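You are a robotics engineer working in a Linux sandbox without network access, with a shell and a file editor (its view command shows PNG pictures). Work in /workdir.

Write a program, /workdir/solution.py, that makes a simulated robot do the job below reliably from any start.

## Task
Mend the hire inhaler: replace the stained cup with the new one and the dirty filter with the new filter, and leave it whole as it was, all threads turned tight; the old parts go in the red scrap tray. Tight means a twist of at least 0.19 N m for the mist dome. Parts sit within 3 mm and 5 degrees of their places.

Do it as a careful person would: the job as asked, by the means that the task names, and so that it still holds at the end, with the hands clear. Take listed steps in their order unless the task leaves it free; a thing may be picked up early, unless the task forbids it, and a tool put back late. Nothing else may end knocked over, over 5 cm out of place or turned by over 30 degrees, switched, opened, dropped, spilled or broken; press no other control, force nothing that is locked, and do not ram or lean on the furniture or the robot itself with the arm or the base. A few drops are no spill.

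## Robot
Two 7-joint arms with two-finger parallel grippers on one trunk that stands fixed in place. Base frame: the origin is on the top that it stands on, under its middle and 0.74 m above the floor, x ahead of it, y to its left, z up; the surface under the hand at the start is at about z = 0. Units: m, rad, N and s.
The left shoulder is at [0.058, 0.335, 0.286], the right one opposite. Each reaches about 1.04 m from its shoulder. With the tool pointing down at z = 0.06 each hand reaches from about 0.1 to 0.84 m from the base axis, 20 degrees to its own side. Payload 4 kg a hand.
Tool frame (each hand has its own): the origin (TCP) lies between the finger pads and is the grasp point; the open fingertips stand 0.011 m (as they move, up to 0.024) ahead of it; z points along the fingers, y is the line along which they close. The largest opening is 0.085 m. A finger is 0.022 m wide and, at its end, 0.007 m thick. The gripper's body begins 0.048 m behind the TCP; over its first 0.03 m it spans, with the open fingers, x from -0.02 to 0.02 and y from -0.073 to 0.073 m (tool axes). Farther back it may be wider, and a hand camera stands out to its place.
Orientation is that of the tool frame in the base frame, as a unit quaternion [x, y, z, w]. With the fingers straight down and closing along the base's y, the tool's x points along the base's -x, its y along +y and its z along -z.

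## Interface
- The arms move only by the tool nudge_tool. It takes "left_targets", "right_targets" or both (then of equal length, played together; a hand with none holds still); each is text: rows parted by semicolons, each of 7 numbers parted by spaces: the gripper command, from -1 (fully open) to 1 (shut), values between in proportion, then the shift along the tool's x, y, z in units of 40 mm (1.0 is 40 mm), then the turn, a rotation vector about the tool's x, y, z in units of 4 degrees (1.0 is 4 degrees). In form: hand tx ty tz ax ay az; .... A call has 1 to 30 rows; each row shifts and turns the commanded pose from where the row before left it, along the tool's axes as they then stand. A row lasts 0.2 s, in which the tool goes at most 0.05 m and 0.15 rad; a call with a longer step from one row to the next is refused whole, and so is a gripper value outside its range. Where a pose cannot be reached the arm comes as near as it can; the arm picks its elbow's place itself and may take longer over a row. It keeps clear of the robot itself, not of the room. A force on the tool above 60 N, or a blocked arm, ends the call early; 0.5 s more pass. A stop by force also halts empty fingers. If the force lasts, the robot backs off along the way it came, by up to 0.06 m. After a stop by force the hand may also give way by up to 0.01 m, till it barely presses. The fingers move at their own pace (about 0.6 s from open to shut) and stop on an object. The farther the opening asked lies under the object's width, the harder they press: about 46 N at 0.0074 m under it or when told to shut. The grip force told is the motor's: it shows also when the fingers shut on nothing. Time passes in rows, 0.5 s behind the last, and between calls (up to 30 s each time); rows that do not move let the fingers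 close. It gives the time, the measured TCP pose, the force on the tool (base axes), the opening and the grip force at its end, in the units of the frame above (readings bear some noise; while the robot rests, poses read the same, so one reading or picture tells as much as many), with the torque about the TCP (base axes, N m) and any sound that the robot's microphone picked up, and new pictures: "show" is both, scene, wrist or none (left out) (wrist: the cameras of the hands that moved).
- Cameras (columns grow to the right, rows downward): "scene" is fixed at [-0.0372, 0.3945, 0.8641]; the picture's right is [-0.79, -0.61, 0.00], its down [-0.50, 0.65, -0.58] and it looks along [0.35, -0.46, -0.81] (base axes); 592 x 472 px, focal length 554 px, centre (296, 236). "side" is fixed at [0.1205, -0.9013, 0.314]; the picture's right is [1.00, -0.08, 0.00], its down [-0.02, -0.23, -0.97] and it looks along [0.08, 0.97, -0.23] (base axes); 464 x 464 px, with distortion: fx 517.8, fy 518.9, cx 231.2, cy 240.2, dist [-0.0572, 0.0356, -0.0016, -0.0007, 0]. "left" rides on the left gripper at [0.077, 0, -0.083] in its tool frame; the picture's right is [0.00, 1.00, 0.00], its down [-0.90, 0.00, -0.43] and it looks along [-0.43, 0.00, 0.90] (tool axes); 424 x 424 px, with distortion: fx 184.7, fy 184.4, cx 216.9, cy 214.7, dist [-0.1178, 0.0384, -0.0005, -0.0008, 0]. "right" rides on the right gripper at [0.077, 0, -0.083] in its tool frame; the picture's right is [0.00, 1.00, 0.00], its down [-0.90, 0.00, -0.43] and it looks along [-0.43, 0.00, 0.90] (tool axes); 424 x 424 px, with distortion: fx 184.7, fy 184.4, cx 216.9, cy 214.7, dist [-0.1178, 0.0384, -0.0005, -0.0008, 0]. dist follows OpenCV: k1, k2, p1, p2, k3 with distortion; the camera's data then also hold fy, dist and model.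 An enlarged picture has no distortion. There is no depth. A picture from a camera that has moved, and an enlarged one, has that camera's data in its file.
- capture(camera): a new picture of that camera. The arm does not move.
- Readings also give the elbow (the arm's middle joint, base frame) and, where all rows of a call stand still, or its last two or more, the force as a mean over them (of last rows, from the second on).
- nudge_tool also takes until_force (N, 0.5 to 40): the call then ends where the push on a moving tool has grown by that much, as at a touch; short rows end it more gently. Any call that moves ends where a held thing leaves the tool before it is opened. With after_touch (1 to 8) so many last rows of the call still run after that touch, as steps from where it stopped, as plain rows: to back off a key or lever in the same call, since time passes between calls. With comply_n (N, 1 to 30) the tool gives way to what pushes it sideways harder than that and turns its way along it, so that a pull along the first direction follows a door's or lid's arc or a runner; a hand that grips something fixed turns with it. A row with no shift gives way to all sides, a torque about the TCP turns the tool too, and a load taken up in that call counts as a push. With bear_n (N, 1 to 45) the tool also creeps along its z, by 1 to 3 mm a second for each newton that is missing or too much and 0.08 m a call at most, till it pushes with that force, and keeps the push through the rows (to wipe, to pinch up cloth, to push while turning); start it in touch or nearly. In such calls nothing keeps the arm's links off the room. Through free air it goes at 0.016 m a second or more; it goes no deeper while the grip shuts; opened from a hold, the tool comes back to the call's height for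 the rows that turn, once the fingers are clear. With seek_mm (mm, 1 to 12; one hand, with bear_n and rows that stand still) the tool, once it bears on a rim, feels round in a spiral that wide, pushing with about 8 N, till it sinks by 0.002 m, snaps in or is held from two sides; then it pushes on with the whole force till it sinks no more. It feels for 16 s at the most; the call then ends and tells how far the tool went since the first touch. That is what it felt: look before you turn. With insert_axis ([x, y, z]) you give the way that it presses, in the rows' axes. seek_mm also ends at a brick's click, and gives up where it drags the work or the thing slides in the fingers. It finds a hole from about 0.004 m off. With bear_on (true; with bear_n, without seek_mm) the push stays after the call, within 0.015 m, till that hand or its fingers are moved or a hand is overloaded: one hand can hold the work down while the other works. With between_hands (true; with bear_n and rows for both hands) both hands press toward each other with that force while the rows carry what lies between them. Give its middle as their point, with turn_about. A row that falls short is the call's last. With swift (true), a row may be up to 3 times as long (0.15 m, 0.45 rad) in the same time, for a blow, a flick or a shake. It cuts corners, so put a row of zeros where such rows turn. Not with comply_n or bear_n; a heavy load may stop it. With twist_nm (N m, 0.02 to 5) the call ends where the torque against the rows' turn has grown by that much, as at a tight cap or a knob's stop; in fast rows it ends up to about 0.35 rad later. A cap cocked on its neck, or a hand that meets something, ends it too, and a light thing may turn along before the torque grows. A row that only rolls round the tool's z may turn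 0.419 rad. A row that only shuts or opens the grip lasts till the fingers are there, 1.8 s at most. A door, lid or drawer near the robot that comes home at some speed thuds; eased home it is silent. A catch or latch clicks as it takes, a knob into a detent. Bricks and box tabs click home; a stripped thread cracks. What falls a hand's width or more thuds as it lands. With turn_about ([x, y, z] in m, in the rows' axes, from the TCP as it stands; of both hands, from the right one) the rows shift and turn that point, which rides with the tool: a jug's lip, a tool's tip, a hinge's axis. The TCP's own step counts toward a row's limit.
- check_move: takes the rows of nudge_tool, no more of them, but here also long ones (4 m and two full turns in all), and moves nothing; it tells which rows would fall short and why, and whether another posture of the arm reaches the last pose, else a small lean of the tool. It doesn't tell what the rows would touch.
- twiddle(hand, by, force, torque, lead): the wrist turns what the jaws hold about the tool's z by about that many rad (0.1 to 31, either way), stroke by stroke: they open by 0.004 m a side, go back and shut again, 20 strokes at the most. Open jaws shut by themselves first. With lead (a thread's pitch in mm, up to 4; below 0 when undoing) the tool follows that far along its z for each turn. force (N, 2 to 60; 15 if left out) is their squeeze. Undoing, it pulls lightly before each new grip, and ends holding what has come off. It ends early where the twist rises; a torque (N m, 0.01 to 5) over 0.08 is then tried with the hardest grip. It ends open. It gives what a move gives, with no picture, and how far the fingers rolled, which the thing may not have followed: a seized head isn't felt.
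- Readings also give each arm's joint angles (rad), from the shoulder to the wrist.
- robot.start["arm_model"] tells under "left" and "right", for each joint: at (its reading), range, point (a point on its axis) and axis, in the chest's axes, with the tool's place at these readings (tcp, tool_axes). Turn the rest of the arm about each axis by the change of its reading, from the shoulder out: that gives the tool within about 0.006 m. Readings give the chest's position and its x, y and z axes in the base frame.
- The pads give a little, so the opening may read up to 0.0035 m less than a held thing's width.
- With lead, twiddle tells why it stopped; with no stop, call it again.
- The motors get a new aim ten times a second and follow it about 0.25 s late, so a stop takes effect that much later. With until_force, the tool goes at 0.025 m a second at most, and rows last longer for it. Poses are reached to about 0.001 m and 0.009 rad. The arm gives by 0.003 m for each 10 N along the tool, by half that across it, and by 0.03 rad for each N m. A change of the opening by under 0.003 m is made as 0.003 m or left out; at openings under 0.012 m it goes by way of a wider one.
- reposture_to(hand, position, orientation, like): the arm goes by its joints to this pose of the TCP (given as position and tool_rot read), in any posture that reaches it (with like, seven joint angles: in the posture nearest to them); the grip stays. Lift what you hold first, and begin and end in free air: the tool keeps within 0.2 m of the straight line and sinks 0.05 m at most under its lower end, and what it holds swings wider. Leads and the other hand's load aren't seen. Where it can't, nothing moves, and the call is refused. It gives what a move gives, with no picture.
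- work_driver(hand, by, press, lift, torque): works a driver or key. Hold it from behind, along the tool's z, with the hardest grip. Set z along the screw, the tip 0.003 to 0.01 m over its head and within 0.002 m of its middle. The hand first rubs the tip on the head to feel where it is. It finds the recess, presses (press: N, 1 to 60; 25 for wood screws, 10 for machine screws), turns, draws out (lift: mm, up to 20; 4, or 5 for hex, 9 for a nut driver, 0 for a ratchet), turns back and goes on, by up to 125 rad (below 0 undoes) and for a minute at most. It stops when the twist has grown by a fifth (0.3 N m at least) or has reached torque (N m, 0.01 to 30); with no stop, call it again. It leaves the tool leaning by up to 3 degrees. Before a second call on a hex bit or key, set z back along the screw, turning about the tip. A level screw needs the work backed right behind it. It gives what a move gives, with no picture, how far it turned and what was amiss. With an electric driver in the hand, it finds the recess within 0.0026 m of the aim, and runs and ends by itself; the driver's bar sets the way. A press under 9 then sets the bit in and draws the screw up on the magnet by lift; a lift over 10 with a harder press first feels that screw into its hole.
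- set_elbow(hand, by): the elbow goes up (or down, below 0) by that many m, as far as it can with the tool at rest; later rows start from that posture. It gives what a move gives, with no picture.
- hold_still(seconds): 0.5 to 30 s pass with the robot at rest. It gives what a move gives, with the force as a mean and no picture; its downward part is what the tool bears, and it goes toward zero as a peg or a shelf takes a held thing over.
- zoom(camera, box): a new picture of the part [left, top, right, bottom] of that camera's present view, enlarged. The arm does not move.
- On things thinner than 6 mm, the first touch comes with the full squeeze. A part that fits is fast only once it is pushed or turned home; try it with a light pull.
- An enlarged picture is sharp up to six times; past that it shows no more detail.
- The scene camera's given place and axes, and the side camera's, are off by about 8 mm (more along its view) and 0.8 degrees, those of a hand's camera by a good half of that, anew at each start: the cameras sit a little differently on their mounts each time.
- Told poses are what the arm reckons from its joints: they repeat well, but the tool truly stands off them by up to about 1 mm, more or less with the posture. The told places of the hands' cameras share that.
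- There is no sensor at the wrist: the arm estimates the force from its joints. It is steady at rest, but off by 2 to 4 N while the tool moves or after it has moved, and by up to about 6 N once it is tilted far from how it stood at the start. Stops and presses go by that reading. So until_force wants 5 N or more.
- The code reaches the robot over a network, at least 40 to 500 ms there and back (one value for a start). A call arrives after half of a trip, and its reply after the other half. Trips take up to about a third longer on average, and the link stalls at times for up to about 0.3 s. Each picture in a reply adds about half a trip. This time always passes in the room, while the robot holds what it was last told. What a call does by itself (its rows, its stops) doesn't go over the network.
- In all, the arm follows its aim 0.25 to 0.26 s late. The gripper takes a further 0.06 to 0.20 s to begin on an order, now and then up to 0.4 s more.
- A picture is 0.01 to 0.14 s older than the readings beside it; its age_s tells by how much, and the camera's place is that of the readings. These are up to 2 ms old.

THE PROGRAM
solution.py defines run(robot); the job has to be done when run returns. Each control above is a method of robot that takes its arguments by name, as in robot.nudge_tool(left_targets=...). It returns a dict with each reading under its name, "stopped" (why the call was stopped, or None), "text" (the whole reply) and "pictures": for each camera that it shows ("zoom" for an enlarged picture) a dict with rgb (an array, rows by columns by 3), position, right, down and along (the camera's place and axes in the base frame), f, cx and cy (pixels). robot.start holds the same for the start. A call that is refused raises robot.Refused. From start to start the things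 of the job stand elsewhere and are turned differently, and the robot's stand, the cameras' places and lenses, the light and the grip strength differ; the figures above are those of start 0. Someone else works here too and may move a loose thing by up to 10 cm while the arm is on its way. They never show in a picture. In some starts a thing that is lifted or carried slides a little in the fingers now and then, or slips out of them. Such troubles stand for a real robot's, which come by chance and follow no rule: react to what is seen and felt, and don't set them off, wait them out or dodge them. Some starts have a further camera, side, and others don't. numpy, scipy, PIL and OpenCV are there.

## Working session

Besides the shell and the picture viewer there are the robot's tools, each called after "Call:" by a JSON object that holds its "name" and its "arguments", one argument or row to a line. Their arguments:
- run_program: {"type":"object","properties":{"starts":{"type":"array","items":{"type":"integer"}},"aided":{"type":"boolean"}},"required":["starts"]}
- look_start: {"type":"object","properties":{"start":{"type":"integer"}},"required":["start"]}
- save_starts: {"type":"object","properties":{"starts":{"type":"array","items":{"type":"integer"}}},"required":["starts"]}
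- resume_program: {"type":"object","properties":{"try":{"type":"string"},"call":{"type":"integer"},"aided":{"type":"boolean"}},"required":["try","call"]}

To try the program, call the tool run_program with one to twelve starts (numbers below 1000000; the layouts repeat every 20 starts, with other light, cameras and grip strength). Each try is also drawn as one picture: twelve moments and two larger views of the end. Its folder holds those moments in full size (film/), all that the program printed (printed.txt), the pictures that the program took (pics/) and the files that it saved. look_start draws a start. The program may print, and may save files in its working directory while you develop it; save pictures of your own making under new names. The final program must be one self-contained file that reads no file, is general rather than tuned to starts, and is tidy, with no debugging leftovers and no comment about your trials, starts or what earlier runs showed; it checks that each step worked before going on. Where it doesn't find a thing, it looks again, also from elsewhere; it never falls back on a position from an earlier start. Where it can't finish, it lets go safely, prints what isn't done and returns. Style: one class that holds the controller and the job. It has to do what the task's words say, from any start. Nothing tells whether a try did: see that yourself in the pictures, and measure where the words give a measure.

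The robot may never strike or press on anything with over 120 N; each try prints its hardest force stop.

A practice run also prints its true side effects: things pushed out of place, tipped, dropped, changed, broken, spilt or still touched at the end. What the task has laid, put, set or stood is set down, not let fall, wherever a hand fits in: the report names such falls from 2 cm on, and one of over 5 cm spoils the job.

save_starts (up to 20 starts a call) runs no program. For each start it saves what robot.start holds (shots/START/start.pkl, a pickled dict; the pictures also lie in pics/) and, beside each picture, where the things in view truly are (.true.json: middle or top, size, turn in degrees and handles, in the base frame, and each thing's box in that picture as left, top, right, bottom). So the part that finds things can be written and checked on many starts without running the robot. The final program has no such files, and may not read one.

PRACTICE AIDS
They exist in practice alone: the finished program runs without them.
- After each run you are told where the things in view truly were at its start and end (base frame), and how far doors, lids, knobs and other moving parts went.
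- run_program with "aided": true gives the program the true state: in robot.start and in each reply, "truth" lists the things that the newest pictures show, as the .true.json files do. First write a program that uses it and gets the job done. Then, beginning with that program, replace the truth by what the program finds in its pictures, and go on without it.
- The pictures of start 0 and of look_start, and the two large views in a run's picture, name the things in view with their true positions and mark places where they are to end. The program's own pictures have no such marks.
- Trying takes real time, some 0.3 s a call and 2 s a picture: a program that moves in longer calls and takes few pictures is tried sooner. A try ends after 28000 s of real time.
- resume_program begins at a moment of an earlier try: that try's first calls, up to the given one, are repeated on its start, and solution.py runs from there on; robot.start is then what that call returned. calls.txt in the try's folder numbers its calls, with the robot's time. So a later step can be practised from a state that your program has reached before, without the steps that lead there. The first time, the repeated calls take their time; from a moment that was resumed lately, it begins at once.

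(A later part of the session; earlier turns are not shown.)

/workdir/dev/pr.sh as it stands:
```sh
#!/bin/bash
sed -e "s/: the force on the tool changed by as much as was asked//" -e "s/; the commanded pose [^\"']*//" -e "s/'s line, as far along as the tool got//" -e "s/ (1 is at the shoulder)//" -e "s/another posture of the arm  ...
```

Call:
{"name": "run_program", "arguments": {
  "starts": [60,62,63,64,65,66,68,71,72,73,75,78],
  "aided": true
}}

```text
start 60: the program ran to its end; ended at 620 s after 432 calls; force stops 0; side effects: none; picture: runs/022_start60/film.png
truly, at the start (base frame, m): new cup middle [0.133, 0.054, 0.019], turned 51.0 degrees; new filter middle [0.28, 0.274, 0.014], turned -17.0 degrees; mist dome middle [0.312, 0.062, 0.09], turned -80.0 degrees; mouthpiece middle [0.312, 0.062, 0.126], turned -80.0 degrees; filter cap middle [0.331, -0.041, 0.071], turned -80.0 degrees; stained cup middle [0.312, 0.062, 0.071], turned -80.0 degrees; red scrap tray top [0.246, -0.308, 0.004], turned -49.0 degrees; leaflet middle [0.513, 0.137, 0.133], turned -88.0 degrees; hire inhaler middle [0.315, 0.017, 0.037], turned -80.0 degrees; sea salt spray box middle [0.524, 0.475, 0.075], turned -84.0 degrees; sea salt spray box middle [0.503, 0.558, 0.075], turned -77.0 degrees; scrap tray middle [0.246, -0.308, 0.014], turned -49.0 degrees
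truly, at the end (base frame, m): new cup middle [0.312, 0.063, 0.071], turned 44.0 degrees; new filter middle [0.33, -0.041, 0.066], turned -34.0 degrees; mist dome middle [0.312, 0.062, 0.09], turned 109.0 degrees; mouthpiece middle [0.312, 0.062, 0.126], turned 109.0 degrees; filter cap middle [0.331, -0.041, 0.071], turned 12.0 degrees; stained cup middle [0.23, -0.291, 0.023], turned -33.0 degrees; dirty filter middle [0.262, -0.327, 0.018], turned -81.0 degrees; red scrap tray top [0.246, -0.309, 0.004], turned -49.0 degrees; sea salt spray box middle [0.503, 0.558, 0.075], turned -77.0 degrees; sea salt spray box middle [0.524, 0.475, 0.075], turned -84.0 degrees; wash bottle middle [0.66, -0.38, 0.105], turned -105.0 degrees; leaflet middle [0.349, 0.857, 0.133], turned -170.0 degrees; scrap tray middle [0.246, -0.309, 0.014], turned -49.0 degrees; box of nitrile gloves middle [0.707, -0.701, 0.033], turned -76.0 degrees
SLID mist dome [-0.0011 -0.0003 -0.0029] 0
The mist dome took a twist of -0.03 N m.
Trouble: the mist dome isn't tight.
The mist dome took a twist of 0.64 N m.
SLID new filter [-0.0001 -0.0006  0.002 ] 0
The inhaler is mended.
REAL 649 CPU 15

start 62: the program ran to its end; ended at 701 s after 429 calls; force stops 0; side effects: none; picture: runs/022_start62/film.png
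truly, at the start (base frame, m): new cup middle [0.281, 0.27, 0.019], turned 178.0 degrees; new filter middle [0.257, 0.325, 0.014], turned 113.0 degrees; mist dome middle [0.281, 0.108, 0.09], turned -78.0 degrees; mouthpiece middle [0.281, 0.108, 0.126], turned -78.0 degrees; filter cap middle [0.302, 0.005, 0.071], turned -78.0 degrees; stained cup middle [0.281, 0.108, 0.071], turned -78.0 degrees; red scrap tray top [0.196, -0.203, 0.004], turned -46.0 degrees; sea salt spray box middle [0.483, 0.527, 0.075], turned -82.0 degrees; sea salt spray box middle [0.46, 0.609, 0.075], turned -75.0 degrees; leaflet middle [0.507, 0.169, 0.133], turned -78.0 degrees; hire inhaler middle [0.285, 0.063, 0.037], turned -78.0 degrees; wash bottle middle [0.639, -0.325, 0.105], turned -103.0 degrees; scrap tray middle [0.196, -0.203, 0.014], turned -46.0 degrees
truly, at the end (base frame, m): new cup middle [0.282, 0.108, 0.071], turned 164.0 degrees; new filter middle [0.302, 0.009, 0.07], turned 21.0 degrees; mist dome middle [0.281, 0.108, 0.09], turned -153.0 degrees; mouthpiece middle [0.281, 0.108, 0.126], turned -153.0 degrees; filter cap middle [0.34, -0.121, 0.016], turned 42.0 degrees; stained cup middle [0.179, -0.186, 0.023], turned -108.0 degrees; dirty filter middle [0.213, -0.221, 0.018], turned -79.0 degrees; red scrap tray top [0.196, -0.203, 0.004], turned -46.0 degrees; hire inhaler middle [0.285, 0.063, 0.037], turned -79.0 degrees; leaflet middle [0.507, 0.169, 0.133], turned -78.0 degrees; sea salt spray box middle [0.483, 0.527, 0.075], turned -82.0 degrees; sea salt spray box middle [0.46, 0.609, 0.075], turned -75.0 degrees; scrap tray middle [0.196, -0.203, 0.014], turned -46.0 degrees
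Trouble: the mist dome slipped out of the fingers.
SLID new cup [ 0.0005  0.0005 -0.0048] 1
The mist dome took a twist of 0.22 N m.
Trouble: the mist dome isn't tight.
The mist dome took a twist of 0.68 N m.
MOVED new filter [0.257 0.325 0.   ] [0.323, 0.392, 0.014]
Trouble: the new filter slipped out of the fingers.
   ^^^^^^^^^^^^^^^^^^^^^^^^^^^^^^^^^^^
SystemError: fallen {'name': 'new filter', 'centre': [0.302, 0.009, 0.07], 'size': [0.017, 0.017, 0.028], 'yaw': 21.0, 'tilt': 23, 'foot_top_z': [0.053, 0.088]}

REAL 703 CPU 14

start 63: the program ran to its end; ended at 862 s after 449 calls; force stops 0; side effects: none; picture: runs/022_start63/film.png
truly, at the start (base frame, m): new cup middle [0.304, -0.007, 0.019], turned 163.0 degrees; new filter middle [0.079, 0.227, 0.014], turned 98.0 degrees; mist dome middle [0.207, 0.076, 0.09], turned -91.0 degrees; mouthpiece middle [0.207, 0.076, 0.126], turned -91.0 degrees; filter cap middle [0.206, -0.029, 0.071], turned -91.0 degrees; stained cup middle [0.207, 0.076, 0.071], turned -91.0 degrees; red scrap tray top [0.209, -0.269, 0.004], turned -108.0 degrees; leaflet middle [0.445, 0.069, 0.133], turned -92.0 degrees; sea salt spray box middle [0.495, 0.441, 0.075], turned -95.0 degrees; sea salt spray box middle [0.49, 0.526, 0.075], turned -88.0 degrees; wash bottle middle [0.463, -0.424, 0.105], turned -116.0 degrees; scrap tray middle [0.209, -0.269, 0.014], turned -108.0 degrees; hire inhaler middle [0.202, 0.031, 0.037], turned -91.0 degrees
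truly, at the end (base frame, m): new cup middle [0.206, 0.076, 0.071], turned 56.0 degrees; new filter middle [0.206, -0.03, 0.066], turned -161.0 degrees; mist dome middle [0.207, 0.076, 0.09], turned -129.0 degrees; mouthpiece middle [0.207, 0.076, 0.126], turned -128.0 degrees; filter cap middle [0.205, -0.029, 0.071], turned 70.0 degrees; stained cup middle [0.217, -0.246, 0.023], turned -108.0 degrees; dirty filter middle [0.2, -0.294, 0.018], turned 38.0 degrees; red scrap tray top [0.209, -0.27, 0.004], turned -108.0 degrees; sea salt spray box middle [0.49, 0.526, 0.075], turned -88.0 degrees; wash bottle middle [0.463, -0.424, 0.105], turned -116.0 degrees; sea salt spray box middle [0.495, 0.441, 0.075], turned -95.0 degrees; box of nitrile gloves middle [0.448, -0.748, 0.033], turned -87.0 degrees; leaflet middle [0.396, 0.849, 0.133], turned 179.0 degrees
The mist dome took a twist of -0.03 N m.
Trouble: the mist dome isn't tight.
The mist dome took a twist of 0.76 N m.
The inhaler is mended.
REAL 863 CPU 17

start 64: the program ran to its end; ended at 607 s after 466 calls; force stops 0; side effects: none; picture: runs/022_start64/film.png
truly, at the start (base frame, m): new cup middle [0.409, 0.071, 0.019], turned -156.0 degrees; new filter middle [0.156, 0.012, 0.014], turned 79.0 degrees; mist dome middle [0.304, 0.099, 0.09], turned -81.0 degrees; mouthpiece middle [0.304, 0.099, 0.126], turned -81.0 degrees; filter cap middle [0.32, -0.004, 0.071], turned -81.0 degrees; stained cup middle [0.304, 0.099, 0.071], turned -81.0 degrees; red scrap tray top [0.333, -0.277, 0.004], turned -114.0 degrees; leaflet middle [0.533, 0.15, 0.133], turned -81.0 degrees; scrap tray middle [0.333, -0.277, 0.014], turned -114.0 degrees; sea salt spray box middle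 [0.525, 0.508, 0.075], turned -85.0 degrees; wash bottle middle [0.641, -0.35, 0.105], turned -106.0 degrees; hire inhaler middle [0.306, 0.054, 0.037], turned -81.0 degrees; sea salt spray box middle [0.506, 0.591, 0.075], turned -78.0 degrees
truly, at the end (base frame, m): new cup middle [0.304, 0.1, 0.071], turned 83.0 degrees; new filter middle [0.32, -0.004, 0.066], turned 79.0 degrees; mist dome middle [0.304, 0.1, 0.09], turned -137.0 degrees; mouthpiece middle [0.304, 0.1, 0.126], turned -138.0 degrees; filter cap middle [0.32, -0.004, 0.071], turned 80.0 degrees; stained cup middle [0.344, -0.253, 0.023], turned -111.0 degrees; dirty filter middle [0.323, -0.3, 0.018], turned -60.0 degrees; red scrap tray top [0.333, -0.277, 0.004], turned -114.0 degrees; sea salt spray box middle [0.506, 0.591, 0.075], turned -78.0 degrees; sea salt spray box middle [0.525, 0.508, 0.075], turned -85.0 degrees; wash bottle middle [0.641, -0.35, 0.105], turned -106.0 degrees; box of nitrile gloves middle [0.682, -0.672, 0.033], turned -77.0 degrees; scrap tray middle [0.333, -0.277, 0.014], turned -114.0 degrees; leaflet middle [0.358, 0.893, 0.133], turned -171.0 degrees
Trouble: the mist dome doesn't come off its thread.
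Trouble: the mist dome slipped out of the fingers.
The mist dome took a twist of 0.77 N m.
The inhaler is mended.
REAL 615 CPU 14

start 65: the program ran to its end; ended at 704 s after 427 calls; force stops 0; side effects: none; picture: runs/022_start65/film.png
truly, at the start (base frame, m): new cup middle [0.257, 0.345, 0.019], turned -111.0 degrees; new filter middle [0.125, 0.191, 0.014], turned 92.0 degrees; mist dome middle [0.334, 0.131, 0.09], turned -85.0 degrees; mouthpiece middle [0.334, 0.131, 0.126], turned -85.0 degrees; filter cap middle [0.344, 0.027, 0.071], turned -85.0 degrees; stained cup middle [0.334, 0.131, 0.071], turned -85.0 degrees; red scrap tray top [0.198, -0.209, 0.004], turned -99.0 degrees; leaflet middle [0.538, 0.223, 0.133], turned -85.0 degrees; hire inhaler middle [0.333, 0.086, 0.037], turned -85.0 degrees; wash bottle middle [0.642, -0.338, 0.105], turned -110.0 degrees
truly, at the end (base frame, m): new cup middle [0.334, 0.132, 0.071], turned -121.0 degrees; new filter middle [0.344, 0.027, 0.066], turned 93.0 degrees; mist dome middle [0.334, 0.132, 0.09], turned -169.0 degrees; mouthpiece middle [0.334, 0.132, 0.126], turned -169.0 degrees; filter cap middle [0.344, 0.027, 0.071], turned 57.0 degrees; stained cup middle [0.202, -0.185, 0.023], turned -105.0 degrees; dirty filter middle [0.194, -0.234, 0.018], turned -124.0 degrees; red scrap tray top [0.198, -0.21, 0.004], turned -99.0 degrees; sea salt spray box middle [0.567, 0.609, 0.075], turned -82.0 degrees; sea salt spray box middle [0.581, 0.525, 0.075], turned -89.0 degrees; wash bottle middle [0.642, -0.338, 0.105], turned -110.0 degrees; box of nitrile gloves middle [0.662, -0.662, 0.033], turned -81.0 degrees; leaflet middle [0.538, 0.223, 0.133],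 turned -85.0 degrees; pouring frame middle [0.428, -0.844, 0.005], turned -87.0 degrees
The mist dome took a twist of -0.24 N m.
Trouble: the mist dome isn't tight.
The mist dome took a twist of 0.65 N m.
The inhaler is mended.
REAL 702 CPU 13

start 66: the program ran to its end; ended at 614 s after 426 calls; force stops 0; side effects: none; picture: runs/022_start66/film.png
truly, at the start (base frame, m): new cup middle [0.236, 0.03, 0.019], turned -2.0 degrees; new filter middle [0.44, 0.249, 0.014], turned -70.0 degrees; mist dome middle [0.38, -0.033, 0.09], turned -92.0 degrees; mouthpiece middle [0.38, -0.033, 0.126], turned -92.0 degrees; filter cap middle [0.376, -0.138, 0.071], turned -92.0 degrees; stained cup middle [0.38, -0.033, 0.071], turned -92.0 degrees; red scrap tray top [0.253, -0.3, 0.004], turned -89.0 degrees; hire inhaler middle [0.373, -0.078, 0.037], turned -92.0 degrees; leaflet middle [0.582, -0.069, 0.133], turned -99.0 degrees; scrap tray middle [0.253, -0.3, 0.014], turned -89.0 degrees
truly, at the end (base frame, m): new cup middle [0.379, -0.034, 0.071], turned -26.0 degrees; new filter middle [0.376, -0.138, 0.066], turned -120.0 degrees; mist dome middle [0.38, -0.033, 0.09], turned 133.0 degrees; mouthpiece middle [0.38, -0.033, 0.126], turned 133.0 degrees; filter cap middle [0.377, -0.138, 0.071], turned 40.0 degrees; stained cup middle [0.251, -0.275, 0.023], turned -93.0 degrees; dirty filter middle [0.252, -0.325, 0.018], turned -121.0 degrees; red scrap tray top [0.253, -0.301, 0.004], turned -89.0 degrees; wash bottle middle [0.629, -0.537, 0.105], turned -117.0 degrees; leaflet middle [0.578, 0.738, 0.133], turned 178.0 degrees; sea salt spray box middle [0.668, 0.413, 0.075], turned -89.0 degrees; box of nitrile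 gloves middle [0.145, 0.639, 0.033], turned 172.0 degrees; sea salt spray box middle [0.672, 0.328, 0.075], turned -96.0 degrees; scrap tray middle [0.253, -0.301, 0.014], turned -89.0 degrees
Trouble: the stained cup slipped out of the fingers.
The mist dome took a twist of 0.74 N m.
The inhaler is mended.
REAL 560 CPU 17

start 68: the program ran to its end; ended at 523 s after 401 calls; force stops 0; side effects: none; picture: runs/022_start68/film.png
truly, at the start (base frame, m): new cup middle [0.263, 0.368, 0.019], turned -115.0 degrees; new filter middle [0.16, 0.307, 0.014], turned -168.0 degrees; mist dome middle [0.341, 0.117, 0.09], turned -91.0 degrees; mouthpiece middle [0.341, 0.117, 0.126], turned -91.0 degrees; filter cap middle [0.339, 0.012, 0.071], turned -91.0 degrees; stained cup middle [0.341, 0.117, 0.071], turned -91.0 degrees; red scrap tray top [0.358, -0.24, 0.004], turned -104.0 degrees; leaflet middle [0.549, 0.167, 0.133], turned -93.0 degrees; hire inhaler middle [0.336, 0.072, 0.037], turned -91.0 degrees; scrap tray middle [0.358, -0.24, 0.014], turned -104.0 degrees; sea salt spray box middle [0.63, 0.481, 0.075], turned -95.0 degrees
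truly, at the end (base frame, m): new cup middle [0.342, 0.117, 0.071], turned -165.0 degrees; new filter middle [0.34, 0.012, 0.066], turned -68.0 degrees; mist dome middle [0.342, 0.117, 0.09], turned 131.0 degrees; mouthpiece middle [0.342, 0.117, 0.126], turned 131.0 degrees; filter cap middle [0.339, 0.012, 0.071], turned 18.0 degrees; stained cup middle [0.364, -0.216, 0.023], turned -112.0 degrees; dirty filter middle [0.352, -0.264, 0.018], turned -61.0 degrees; red scrap tray top [0.358, -0.24, 0.004], turned -104.0 degrees; sea salt spray box middle [0.63, 0.481, 0.075], turned -95.0 degrees; wash bottle middle [0.596, -0.384, 0.105], turned -116.0 degrees; box of nitrile gloves middle [0.579, -0.708, 0.033], turned -87.0 degrees; leaflet middle [0.533, 0.889, 0.133], turned 179.0 degrees
The mist dome took a twist of 0.73 N m.
The inhaler is mended.
REAL 497 CPU 12

start 71: the program ran to its end; ended at 518 s after 389 calls; force stops 0; side effects: none; picture: runs/022_start71/film.png
truly, at the start (base frame, m): new cup middle [0.429, -0.056, 0.019], turned -120.0 degrees; new filter middle [0.278, 0.151, 0.014], turned -54.0 degrees; mist dome middle [0.379, 0.134, 0.09], turned -86.0 degrees; mouthpiece middle [0.379, 0.134, 0.126], turned -86.0 degrees; filter cap middle [0.386, 0.029, 0.071], turned -86.0 degrees; stained cup middle [0.379, 0.134, 0.071], turned -86.0 degrees; red scrap tray top [0.442, -0.236, 0.004], turned -87.0 degrees; scrap tray middle [0.442, -0.236, 0.014], turned -87.0 degrees; leaflet middle [0.615, 0.147, 0.133], turned -86.0 degrees; hire inhaler middle [0.377, 0.089, 0.037], turned -86.0 degrees; sea salt spray box middle [0.635, 0.521, 0.075], turned -90.0 degrees; wash bottle middle [0.675, -0.344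, 0.105], turned -111.0 degrees
truly, at the end (base frame, m): new cup middle [0.379, 0.134, 0.071], turned -135.0 degrees; new filter middle [0.386, 0.03, 0.066], turned 175.0 degrees; mist dome middle [0.379, 0.134, 0.09], turned -168.0 degrees; mouthpiece middle [0.379, 0.134, 0.126], turned -168.0 degrees; filter cap middle [0.386, 0.029, 0.071], turned 13.0 degrees; stained cup middle [0.441, -0.21, 0.023], turned 167.0 degrees; dirty filter middle [0.443, -0.261, 0.018], turned -45.0 degrees; red scrap tray top [0.442, -0.236, 0.004], turned -87.0 degrees; sea salt spray box middle [0.624, 0.606, 0.075], turned -83.0 degrees; sea salt spray box middle [0.635, 0.521, 0.075], turned -90.0 degrees; wash bottle middle [0.675, -0.344, 0.105], turned -111.0 degrees; box of nitrile gloves middle [0.686, -0.668, 0.033], turned -82.0 degrees; pouring frame middle [0.447, -0.844, 0.005], turned -88.0 degrees
SLID mist dome [-0.0011 -0.0004  0.0018] 0
SLID mist dome [ 0.0002 -0.0005 -0.0021] 0
The mist dome took a twist of 0.73 N m.
The inhaler is mended.
REAL 525 CPU 12

start 72: the program ran to its end; ended at 567 s after 418 calls; force stops 0; side effects: none; picture: runs/022_start72/film.png
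truly, at the start (base frame, m): new cup middle [0.292, 0.18, 0.019], turned 145.0 degrees; new filter middle [0.316, 0.29, 0.014], turned 124.0 degrees; mist dome middle [0.338, 0.066, 0.09], turned -85.0 degrees; mouthpiece middle [0.338, 0.066, 0.126], turned -85.0 degrees; filter cap middle [0.347, -0.039, 0.071], turned -85.0 degrees; stained cup middle [0.338, 0.066, 0.071], turned -85.0 degrees; red scrap tray top [0.447, -0.257, 0.004], turned -62.0 degrees; sea salt spray box middle [0.582, 0.461, 0.075], turned -89.0 degrees; hire inhaler middle [0.337, 0.02, 0.037], turned -85.0 degrees; sea salt spray box middle [0.568, 0.545, 0.075], turned -82.0 degrees; leaflet middle [0.577, 0.074, 0.133], turned -85.0 degrees; scrap tray middle [0.447, -0.257, 0.014], turned -62.0 degrees
truly, at the end (base frame, m): new cup middle [0.338, 0.066, 0.071], turned 125.0 degrees; new filter middle [0.347, -0.039, 0.066], turned 104.0 degrees; mist dome middle [0.338, 0.066, 0.09], turned 49.0 degrees; mouthpiece middle [0.338, 0.066, 0.126], turned 49.0 degrees; filter cap middle [0.347, -0.039, 0.071], turned 56.0 degrees; stained cup middle [0.436, -0.235, 0.023], turned -55.0 degrees; dirty filter middle [0.459, -0.279, 0.018], turned 165.0 degrees; red scrap tray top [0.447, -0.257, 0.004], turned -62.0 degrees; sea salt spray box middle [0.568, 0.545, 0.075], turned -82.0 degrees; sea salt spray box middle [0.582, 0.461, 0.075], turned -89.0 degrees; wash bottle middle [0.648, -0.403, 0.105], turned -110.0 degrees; leaflet middle [0.438, 0.855, 0.133], turned -175.0 degrees; box of nitrile gloves middle [0.669, -0.727, 0.033], turned -81.0 degrees; scrap tray middle [0.447, -0.257, 0.014], turned -62.0 degrees
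SLID mist dome [ 0.0017  0.0006 -0.0016] 0
The mist dome took a twist of 0.62 N m.
Trouble: the filter cap has been moved.
The inhaler is mended.
REAL 551 CPU 13

start 73: the program ran to its end; ended at 604 s after 393 calls; force stops 0; side effects: none; picture: runs/022_start73/film.png
truly, at the start (base frame, m): new cup middle [0.18, 0.309, 0.019], turned -11.0 degrees; new filter middle [0.112, 0.179, 0.014], turned -103.0 degrees; mist dome middle [0.24, 0.08, 0.09], turned -59.0 degrees; mouthpiece middle [0.24, 0.08, 0.126], turned -59.0 degrees; filter cap middle [0.294, -0.011, 0.071], turned -59.0 degrees; stained cup middle [0.24, 0.08, 0.071], turned -59.0 degrees; red scrap tray top [0.253, -0.273, 0.004], turned -56.0 degrees; leaflet middle [0.457, 0.133, 0.133], turned -55.0 degrees; hire inhaler middle [0.259, 0.038, 0.037], turned -59.0 degrees; wash bottle middle [0.721, -0.211, 0.105], turned -84.0 degrees; scrap tray middle [0.253, -0.273, 0.014], turned -56.0 degrees
truly, at the end (base frame, m): new cup middle [0.24, 0.081, 0.071], turned 88.0 degrees; new filter middle [0.293, -0.01, 0.066], turned -103.0 degrees; mist dome middle [0.241, 0.08, 0.09], turned -154.0 degrees; mouthpiece middle [0.241, 0.08, 0.126], turned -155.0 degrees; filter cap middle [0.294, -0.011, 0.071], turned 61.0 degrees; stained cup middle [0.24, -0.253, 0.023], turned -30.0 degrees; dirty filter middle [0.266, -0.294, 0.018], turned -59.0 degrees; red scrap tray top [0.253, -0.273, 0.004], turned -56.0 degrees; sea salt spray box middle [0.293, 0.541, 0.075], turned -63.0 degrees; sea salt spray box middle [0.244, 0.611, 0.075], turned -56.0 degrees
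The mist dome took a twist of 0.62 N m.
The inhaler is mended.
REAL 572 CPU 15

start 75: the program ran to its end; ended at 574 s after 398 calls; force stops 0; side effects: none; picture: runs/022_start75/film.png
truly, at the start (base frame, m): new cup middle [0.323, 0.308, 0.019], turned -41.0 degrees; new filter middle [0.399, 0.206, 0.014], turned -85.0 degrees; mist dome middle [0.385, 0.108, 0.09], turned -91.0 degrees; mouthpiece middle [0.385, 0.108, 0.126], turned -91.0 degrees; filter cap middle [0.383, 0.003, 0.071], turned -91.0 degrees; stained cup middle [0.385, 0.108, 0.071], turned -91.0 degrees; red scrap tray top [0.301, -0.193, 0.004], turned -109.0 degrees; sea salt spray box middle [0.673, 0.473, 0.075], turned -95.0 degrees; hire inhaler middle [0.379, 0.063, 0.037], turned -91.0 degrees; leaflet middle [0.598, 0.02, 0.133], turned -90.0 degrees; sea salt spray box middle [0.668, 0.558, 0.075], turned -88.0 degrees; scrap tray middle [0.301, -0.193, 0.014], turned -109.0 degrees
truly, at the end (base frame, m): new cup middle [0.385, 0.108, 0.071], turned -72.0 degrees; new filter middle [0.383, 0.003, 0.066], turned 144.0 degrees; mist dome middle [0.385, 0.108, 0.09], turned 132.0 degrees; mouthpiece middle [0.385, 0.108, 0.126], turned 132.0 degrees; filter cap middle [0.383, 0.003, 0.071], turned 50.0 degrees; stained cup middle [0.31, -0.169, 0.023], turned -131.0 degrees; dirty filter middle [0.293, -0.218, 0.018], turned -150.0 degrees; red scrap tray top [0.301, -0.194, 0.004], turned -109.0 degrees; wash bottle middle [0.641, -0.392, 0.105], turned -116.0 degrees; box of nitrile gloves middle [0.625, -0.716, 0.033], turned -87.0 degrees
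The mist dome took a twist of 0.76 N m.
The inhaler is mended.
REAL 522 CPU 11

start 78: the program ran to its end; ended at 428 s after 309 calls; force stops 0; side effects: none; picture: runs/022_start78/film.png
truly, at the start (base frame, m): new cup middle [0.104, 0.084, 0.019], turned -69.0 degrees; new filter middle [0.237, 0.229, 0.014], turned -169.0 degrees; mist dome middle [0.293, 0.054, 0.09], turned -77.0 degrees; mouthpiece middle [0.293, 0.054, 0.126], turned -77.0 degrees; filter cap middle [0.318, -0.048, 0.071], turned -77.0 degrees; stained cup middle [0.293, 0.054, 0.071], turned -77.0 degrees; red scrap tray top [0.436, -0.227, 0.004], turned -75.0 degrees; leaflet middle [0.505, 0.11, 0.133], turned -76.0 degrees; hire inhaler middle [0.299, 0.009, 0.037], turned -77.0 degrees; scrap tray middle [0.436, -0.227, 0.014], turned -75.0 degrees; sea salt spray box middle [0.481, 0.479, 0.075], turned -81.0 degrees
truly, at the end (base frame, m): new cup middle [0.294, 0.054, 0.071], turned -105.0 degrees; new filter middle [0.237, 0.229, 0.014], turned -169.0 degrees; mist dome middle [0.062, 0.183, 0.029], turned 103.0 degrees; mouthpiece middle [0.028, 0.183, 0.019], turned 104.0 degrees; filter cap middle [0.159, -0.039, 0.016], turned 73.0 degrees; stained cup middle [0.43, -0.203, 0.023], turned -66.0 degrees; dirty filter middle [0.318, -0.048, 0.066], turned -77.0 degrees; red scrap tray top [0.436, -0.227, 0.004], turned -75.0 degrees; sea salt spray box middle [0.455, 0.56, 0.075], turned -74.0 degrees; sea salt spray box middle [0.481, 0.479, 0.075], turned -81.0 degrees; hire inhaler middle [0.299, 0.009, 0.037], turned -77.0 degrees; leaflet middle [0.283, 0.849, 0.133], turned -167.0 degrees; leaflet middle [0.505, 0.11, 0.133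], turned -76.0 degrees
SLID mist dome [ 0.0021 -0.0005 -0.0004] 0
MOVED new cup [0.104 0.084 0.   ] [0.01, 0.098, 0.019]
Trouble: the new cup slipped out of the fingers.
Trouble: the mist dome slipped out of the fingers.
^^^^^^^^^^^^^^^^^^^^^^^^^^^^^^^^^^^
SystemError: fallen {'name': 'mist dome', 'centre': [0.062, 0.183, 0.029], 'size': [0.057, 0.057, 0.056], 'yaw': 103.0, 'tilt': 106, 'foot_top_z': [-0.017, 0.075]}

REAL 394 CPU 12
```

```bash
cd /workdir; cat > dev/short.sh <<'E'
#!/bin/bash
W=400 /workdir/dev/pr.sh "$@" | grep -v ' picture ' | sed -e 's/ gf=[-0-9.]*//' -e 's/ q=\[[^]]*\]//' -e 's/, /,/g' -e "s/'//g" | cut -c1-${C:-200}
E
chmod +x dev/short.sh; for s in 62 64 66 78; do echo == $s; dev/short.sh runs/022_start$s/log.txt | grep -B2 -E "slipped|come off" ; dev/short.sh runs/022_start$s/log.txt | grep -A9 -E "slipped" | grep truth; done
```

```text
== 62
129 take_dome_off/park/set_down/travel t=214 r p=[0.1175 0.1089 0.0768] y=80.2 l=-0.2 F=[-1.5,-0.5,1.3] T=-0.17 o=0.0 {by: 0.2} [right hand out of reach,approached as far as the arm can: row 1]
131 take_dome_off/park/set_down/travel t=215 r p=[0.1201 0.1193 0.0795] y=80.2 l=-0.2 F=[-3.1,-0.7,1.0] T=-0.02 o=0.0  
## Trouble: the mist dome slipped out of the fingers.
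--
   inhand new filter [-0.0003  0.0004 -0.0008] 0
403 fit/insert/travel t=656 l p=[0.3022 0.0046 0.1234] y=-50.2 l=5.2 F=[-0.2,-0.2,0.5] T=-0.02 o=0.0092  [stopped in row 7 (left hand): the held thing left the tool]
## Trouble: the new filter slipped out of the fingers.
   truth {name: mist dome,centre: [0.099,0.074,0.028],yaw: -31.0,tilt: 0,foot_top_z: [0.0,0.056]}
   truth {name: new filter,centre: [0.302,0.009,0.07],yaw: 21.0,tilt: 23,foot_top_z: [0.053,0.088]}
== 64
132 take_dome_off/gives_way t=206 r p=[0.3038 0.0996 0.1032] y=166.3 l=0.2 F=[1.7,2.0,-3.9] T=0.04 o=0.0569  
133 take_dome_off/ease t=207 r p=[0.3038 0.0996 0.1032] y=166.3 l=0.2 F=[0.8,0.3,0.4] T=0.04 o=0.0569  
## Trouble: the mist dome doesnt come off its thread.
--
296 put_dome_on/lift/lift/rise t=411 r p=[0.1393 0.1396 0.0508] y=80.0 l=-0.2 F=[-0.4,2.4,-1.6] T=0.1 o=0.0565  
298 put_dome_on/insert/peer/travel t=413 r p=[0.1686 0.1213 0.1415] y=76.0 l=-0.3 F=[0.2,2.6,-0.9] T=0.14 o=0.0  [stopped in row 6 (right hand): the held thing left the tool]
## Trouble: the mist dome slipped out of the fingers.
   truth {name: mist dome,centre: [0.135,0.135,0.028],yaw: 60.0,tilt: 0,foot_top_z: [0.0,0.056]}
== 66
152 scrap/lift/lift/rise t=246 l p=[ 0.3803 -0.0333  0.1337] y=-50.1 l=0.1 F=[0.7,1.0,0.4] T=-0.07 o=0.0349  
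154 scrap/peer/travel t=248 l p=[ 0.3632 -0.0618  0.1534] y=-49.9 l=0.1 F=[1.9,-0.6,0.6] T=0.1 o=0.0301  [stopped in row 4 (left hand): the held thing left the tool]
## Trouble: the stained cup slipped out of the fingers.
   truth {name: stained cup,centre: [0.38,-0.034,0.071],yaw: -91.0,tilt: 0,foot_top_z: [0.052,0.09]}
   truth {name: stained cup,centre: [0.38,-0.034,0.071],yaw: -91.0,tilt: 0,foot_top_z: [0.052,0.09]}
== 78
   inhand new cup [ 0.0009  0.     -0.0001] 0
222 fit/insert/lower t=324 r p=[0.2942 0.0549 0.1135] y=59.6 l=-0.1 F=[-2.3,-0.7,0.6] T=-0.13 o=0.0316 {uf: 9} ["stopped in row 6 (right hand)"]
## Trouble: the new cup slipped out of the fingers.
--
283 put_dome_on/insert/peer/travel t=389 r p=[0.21   0.0712 0.1406] y=66.0 l=0.4 F=[-1.9,-1.0,-0.6] T=-0.14 o=0.0 {by: 0.2} [right hand out of reach,approached as far as the arm can: row 1]
285 put_dome_on/insert/peer/travel t=391 r p=[ 0.2556 -0.0132  0.1202] y=60.2 l=-0.2 F=[-2.1,-0.2,-1.8] T=-0.17 o=0.0  
## Trouble: the mist dome slipped out of the fingers.
   truth {name: new cup,centre: [0.294,0.055,0.071],yaw: -105.0,tilt: 0,foot_top_z: [0.052,0.09]}
   truth {name: mist dome,centre: [0.062,0.183,0.029],yaw: 103.0,tilt: 106,foot_top_z: [-0.017,0.075]}
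```

```bash
cd /workdir && for s in 60 62 63 65; do echo == $s; C=230 dev/short.sh runs/022_start$s/log.txt | grep -E "put_dome_on/screw/roll.*bear|took a" | sed 's/put_dome_on.screw.//'; done; echo; dev/short.sh runs/022_start64/log.txt | grep -B13 -E "come off" | head -12
```

```text
== 60
269 roll t=364 r p=[0.3123 0.0625 0.1032] y=-94.8 l=0.0 F=[-1.1,-4.2,9.9] T=-0.05 o=0.056 {bear_n: 10,twist_nm: 0.7} 
276 roll t=383 r p=[0.3121 0.0615 0.1005] y=-94.5 l=-0.1 F=[-3.3,-4.7,10.4] T=0.01 o=0.0569 {bear_n: 10,twist_nm: 0.7} 
283 roll t=395 r p=[0.3126 0.0615 0.1008] y=-175.1 l=-0.1 F=[-0.6,-5.0,10.8] T=-0.08 o=0.0569 {bear_n: 10,twist_nm: 0.7} 
284 roll t=402 r p=[0.3125 0.0613 0.1003] y=116.5 l=-0.2 F=[0.7,-5.7,11.8] T=0.02 o=0.0569 {bear_n: 12,twist_nm: 0.6} 
285 roll t=408 r p=[0.3122 0.0617 0.0998] y=47.6 l=-0.0 F=[-0.7,-2.0,10.0] T=-0.11 o=0.0569 {bear_n: 12,twist_nm: 0.6} 
286 roll t=415 r p=[0.3121 0.0619 0.0992] y=-21.1 l=-0.2 F=[-1.7,-5.0,11.9] T=-0.06 o=0.0569 {bear_n: 12,twist_nm: 0.6} 
287 roll t=421 r p=[0.3122 0.062  0.0987] y=-89.5 l=-0.1 F=[-2.3,-5.6,10.0] T=-0.01 o=0.0569 {bear_n: 12,twist_nm: 0.6} 
288 roll t=422 r p=[0.3123 0.062  0.0986] y=-94.1 l=-0.1 F=[-1.6,-4.3,14.7] T=0.0 o=0.0569 {bear_n: 12,twist_nm: 0.6} 
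295 roll t=440 r p=[0.3126 0.0618 0.1004] y=140.7 l=0.2 F=[-1.2,-7.9,11.7] T=-0.16 o=0.0563 {bear_n: 12,twist_nm: 0.6} 
296 roll t=446 r p=[0.3122 0.0617 0.1001] y=72.5 l=-0.0 F=[1.3,-7.6,10.0] T=-0.05 o=0.0563 {bear_n: 12,twist_nm: 0.6} 
297 roll t=453 r p=[0.3121 0.0618 0.0996] y=3.8 l=-0.2 F=[-0.9,-5.6,13.5] T=-0.08 o=0.0563 {bear_n: 12,twist_nm: 0.6} 
298 roll t=458 r p=[0.3122 0.062  0.0989] y=-50.9 l=-0.1 F=[0.7,-3.3,9.3] T=-0.13 o=0.0563 {bear_n: 12,twist_nm: 0.6} 
## The mist dome took a twist of -0.03 N m.
318 roll t=489 r p=[0.3127 0.062  0.1028] y=-7.8 l=-0.1 F=[0.2,-3.0,10.7] T=0.13 o=0.0556 {bear_n: 12,twist_nm: 0.6} 
319 roll t=491 r p=[0.3119 0.0621 0.1022] y=-26.0 l=-0.2 F=[0.1,-1.2,-2.0] T=-0.08 o=0.0556 {bear_n: 12,twist_nm: 0.6} [stopped in row 10 (right hand): the torque grew by the amount asked]
## The mist dome took a twist of 0.64 N m.
== 62
290 roll t=436 r p=[0.2805 0.1083 0.103 ] y=-88.2 l=0.1 F=[-2.7,-0.6,10.3] T=0.21 o=0.0559 {bear_n: 10,twist_nm: 0.7} 
297 roll t=457 r p=[0.2803 0.1081 0.1   ] y=-88.2 l=0.0 F=[-3.3,-1.3,11.2] T=0.11 o=0.0564 {bear_n: 10,twist_nm: 0.7} 
304 roll t=469 r p=[0.28   0.1082 0.1011] y=-175.0 l=0.1 F=[-1.5,-3.0,10.8] T=-0.09 o=0.0567 {bear_n: 10,twist_nm: 0.7} 
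305 roll t=476 r p=[0.2802 0.1089 0.1008] y=116.7 l=-0.0 F=[-4.3,-0.8,10.4] T=-0.1 o=0.0567 {bear_n: 12,twist_nm: 0.6} 
306 roll t=483 r p=[0.2809 0.1087 0.1   ] y=48.7 l=-0.1 F=[-3.4,0.0,11.1] T=-0.06 o=0.0567 {bear_n: 12,twist_nm: 0.6} 
307 roll t=490 r p=[0.2811 0.1081 0.0997] y=-20.0 l=0.0 F=[-0.6,-0.8,11.5] T=0.03 o=0.0567 {bear_n: 12,twist_nm: 0.6} 
308 roll t=497 r p=[0.2805 0.1078 0.0988] y=-88.5 l=0.0 F=[-2.2,-3.6,10.9] T=0.18 o=0.0567 {bear_n: 12,twist_nm: 0.6} 
315 roll t=516 r p=[0.2805 0.1086 0.1011] y=146.6 l=0.3 F=[-2.1,-1.7,13.7] T=-0.11 o=0.0559 {bear_n: 12,twist_nm: 0.6} 
316 roll t=523 r p=[0.2807 0.1086 0.1002] y=78.1 l=0.3 F=[-3.9,-5.0,10.5] T=-0.05 o=0.0559 {bear_n: 12,twist_nm: 0.6} 
317 roll t=530 r p=[0.2808 0.1085 0.0996] y=9.8 l=0.1 F=[-3.2,-1.9,10.0] T=0.06 o=0.0559 {bear_n: 12,twist_nm: 0.6} 
318 roll t=536 r p=[0.2807 0.1084 0.0991] y=-51.6 l=-0.1 F=[-2.7,-3.0,12.6] T=0.07 o=0.0559 {bear_n: 12,twist_nm: 0.6} 
## The mist dome took a twist of 0.22 N m.
338 roll t=569 r p=[0.2798 0.1084 0.1005] y=-8.5 l=0.0 F=[-3.7,-3.2,10.6] T=0.02 o=0.0551 {bear_n: 12,twist_nm: 0.6} 
339 roll t=574 r p=[0.2801 0.1088 0.1   ] y=-47.6 l=0.1 F=[-2.5,1.1,1.8] T=-0.2 o=0.0551 {bear_n: 12,twist_nm: 0.6} [stopped in row 19 (right hand): the torque grew by the amount asked]
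## The mist dome took a twist of 0.68 N m.
== 63
273 roll t=492 r p=[0.2067 0.0765 0.1032] y=-81.9 l=-0.2 F=[-0.1,-2.2,10.3] T=0.02 o=0.0564 {bear_n: 10,twist_nm: 0.7} 
280 roll t=514 r p=[0.207  0.076  0.1001] y=-81.3 l=0.0 F=[-1.2,-1.1,7.7] T=-0.23 o=0.0557 {bear_n: 10,twist_nm: 0.7} 
287 roll t=528 r p=[0.2067 0.0762 0.1028] y=-165.5 l=0.5 F=[0.7,-4.4,11.1] T=-0.01 o=0.0569 {bear_n: 10,twist_nm: 0.7} 
288 roll t=535 r p=[0.2069 0.0762 0.1019] y=126.0 l=0.2 F=[1.1,-3.0,15.0] T=0.04 o=0.0569 {bear_n: 12,twist_nm: 0.6} 
289 roll t=542 r p=[0.207  0.0762 0.1013] y=57.5 l=-0.1 F=[0.5,-2.6,9.3] T=-0.24 o=0.0569 {bear_n: 12,twist_nm: 0.6} 
290 roll t=551 r p=[0.2069 0.0762 0.1007] y=-10.7 l=-0.2 F=[0.6,-3.2,10.6] T=0.26 o=0.0569 {bear_n: 12,twist_nm: 0.6} 
291 roll t=558 r p=[0.2069 0.0759 0.1003] y=-78.9 l=0.0 F=[-0.6,-3.0,12.1] T=-0.02 o=0.0569 {bear_n: 12,twist_nm: 0.6} 
292 roll t=559 r p=[0.2069 0.0759 0.1003] y=-81.2 l=0.1 F=[-1.5,-2.8,12.3] T=0.02 o=0.0569 {bear_n: 12,twist_nm: 0.6} 
299 roll t=583 r p=[0.2073 0.0758 0.1023] y=153.5 l=0.4 F=[-0.3,1.9,8.9] T=0.02 o=0.0569 {bear_n: 12,twist_nm: 0.6} 
300 roll t=591 r p=[0.2069 0.0756 0.1018] y=85.7 l=0.1 F=[-0.1,-3.9,13.3] T=-0.06 o=0.0569 {bear_n: 12,twist_nm: 0.6} 
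301 roll t=598 r p=[0.2065 0.0761 0.1011] y=17.6 l=-0.1 F=[0.8,-2.9,10.2] T=-0.12 o=0.0569 {bear_n: 12,twist_nm: 0.6} 
302 roll t=604 r p=[0.2067 0.0763 0.1007] y=-41.3 l=-0.1 F=[1.5,-2.2,7.9] T=0.06 o=0.0569 {bear_n: 12,twist_nm: 0.6} 
## The mist dome took a twist of -0.03 N m.
322 roll t=640 r p=[0.206  0.0761 0.1046] y=2.2 l=-0.3 F=[-2.9,-2.0,11.8] T=-0.04 o=0.0569 {bear_n: 12,twist_nm: 0.6} 
323 roll t=647 r p=[0.2068 0.0766 0.1038] y=-65.7 l=0.0 F=[-1.7,-2.0,10.8] T=-0.2 o=0.0569 {bear_n: 12,twist_nm: 0.6} 
324 roll t=650 r p=[0.2069 0.0766 0.1037] y=-81.4 l=0.1 F=[-1.6,-3.0,12.9] T=0.02 o=0.0569 {bear_n: 12,twist_nm: 0.6} 
331 roll t=673 r p=[0.206  0.0766 0.1027] y=153.8 l=0.2 F=[-3.4,-0.5,12.9] T=-0.04 o=0.0564 {bear_n: 12,twist_nm: 0.6} 
332 roll t=680 r p=[0.2069 0.0771 0.1021] y=87.2 l=-0.1 F=[-1.2,-1.0,-1.4] T=-0.06 o=0.0564 {bear_n: 12,twist_nm: 0.6} [stopped in row 30 (right hand): the torque grew by the amount asked]
## The mist dome took a twist of 0.76 N m.
== 65
262 roll t=412 r p=[0.3339 0.132  0.1036] y=-92.3 l=0.0 F=[-2.7,1.2,9.4] T=0.12 o=0.0558 {bear_n: 10,twist_nm: 0.7} 
269 roll t=432 r p=[0.3337 0.1315 0.1004] y=-92.6 l=0.2 F=[-3.7,1.9,13.2] T=0.0 o=0.0569 {bear_n: 10,twist_nm: 0.7} 
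276 roll t=446 r p=[0.3336 0.1317 0.1017] y=-175.1 l=0.1 F=[-4.2,0.8,11.3] T=0.13 o=0.0569 {bear_n: 10,twist_nm: 0.7} 
277 roll t=452 r p=[0.3337 0.1321 0.101 ] y=116.9 l=-0.3 F=[-3.3,2.9,13.6] T=-0.05 o=0.0569 {bear_n: 12,twist_nm: 0.6} 
278 roll t=459 r p=[0.334  0.1321 0.1004] y=48.7 l=-0.3 F=[-3.4,-0.1,10.6] T=0.18 o=0.0569 {bear_n: 12,twist_nm: 0.6} 
279 roll t=466 r p=[0.334  0.1317 0.0999] y=-19.5 l=-0.3 F=[-2.3,0.5,11.7] T=0.1 o=0.0569 {bear_n: 12,twist_nm: 0.6} 
280 roll t=473 r p=[0.334  0.1315 0.0995] y=-87.7 l=-0.1 F=[-5.4,-0.3,11.9] T=-0.19 o=0.0569 {bear_n: 12,twist_nm: 0.6} 
281 roll t=474 r p=[0.3339 0.1315 0.0994] y=-92.3 l=0.2 F=[-7.0,0.0,10.7] T=-0.05 o=0.0569 {bear_n: 12,twist_nm: 0.6} 
288 roll t=492 r p=[0.3343 0.1316 0.1009] y=142.7 l=0.0 F=[-3.6,-0.3,11.5] T=0.0 o=0.0569 {bear_n: 12,twist_nm: 0.6} 
289 roll t=499 r p=[0.3341 0.1314 0.1004] y=74.7 l=-0.1 F=[-2.2,-0.8,10.0] T=0.16 o=0.0569 {bear_n: 12,twist_nm: 0.6} 
290 roll t=506 r p=[0.3338 0.1317 0.0998] y=6.2 l=0.1 F=[-2.8,1.0,10.9] T=-0.11 o=0.0569 {bear_n: 12,twist_nm: 0.6} 
291 roll t=512 r p=[0.3339 0.1319 0.0994] y=-50.8 l=0.4 F=[-1.8,2.4,9.0] T=0.13 o=0.0569 {bear_n: 12,twist_nm: 0.6} 
## The mist dome took a twist of -0.24 N m.
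311 roll t=546 r p=[0.3336 0.132  0.1029] y=-8.3 l=0.2 F=[-3.8,0.0,11.0] T=0.15 o=0.0566 {bear_n: 12,twist_nm: 0.6} 
312 roll t=552 r p=[0.3344 0.1313 0.1016] y=-63.8 l=0.2 F=[-1.4,2.0,2.3] T=-0.14 o=0.0554 {bear_n: 12,twist_nm: 0.6} [stopped in row 27 (right hand): the torque grew by the amount asked]
## The mist dome took a twist of 0.65 N m.

121 take_dome_off/gives_way t=188 r p=[0.3035 0.0991 0.1015] y=-147.5 l=-0.1 F=[-1.4,2.8,2.0] T=0.03 o=0.0554  
122 take_dome_off/ease t=189 r p=[0.3036 0.0991 0.1015] y=-147.5 l=-0.1 F=[-1.7,2.6,3.5] T=0.01 o=0.0554  
123 take_dome_off/screw/set_jaws t=190 r p=[0.3035 0.099  0.1014] y=-147.3 l=-0.1 F=[-0.1,2.0,-1.1] T=0.03 o=0.0706  
124 take_dome_off/screw/roll t=195 r p=[0.3044 0.0992 0.0998] y=-92.1 l=0.0 F=[0.7,1.9,-1.9] T=0.12 o=0.0706  
125 take_dome_off/screw t=196 r p=[0.3045 0.0991 0.0996] y=-91.8 l=0.0 F=[0.3,1.7,-1.8] T=0.11 o=0.0706  
126 take_dome_off/screw t=197 r p=[0.3042 0.0991 0.101 ] y=-91.8 l=0.0 F=[0.6,1.6,-1.5] T=0.12 o=0.0706  
127 take_dome_off/screw/set_jaws t=198 r p=[0.3041 0.0991 0.1011] y=-91.5 l=-0.0 F=[0.5,1.6,-0.8] T=0.15 o=0.0569  
128 take_dome_off/screw/roll t=200 r p=[0.3046 0.0993 0.1021] y=-5.4 l=-0.1 F=[1.5,1.1,-2.0] T=0.11 o=0.0569  
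129 take_dome_off/gives_way t=201 r p=[0.3046 0.0993 0.1021] y=-5.5 l=-0.1 F=[2.1,1.8,-7.4] T=0.11 o=0.0569  
130 take_dome_off/ease t=202 r p=[0.3046 0.0993 0.1021] y=-5.5 l=-0.1 F=[1.0,0.2,-2.3] T=0.1 o=0.0569  
131 take_dome_off/screw/roll t=205 r p=[0.3038 0.0996 0.1032] y=166.3 l=0.2 F=[0.9,1.1,1.2] T=-0.05 o=0.0569  
132 take_dome_off/gives_way t=206 r p=[0.3038 0.0996 0.1032] y=166.3 l=0.2 F=[1.7,2.0,-3.9] T=0.04 o=0.0569  
```

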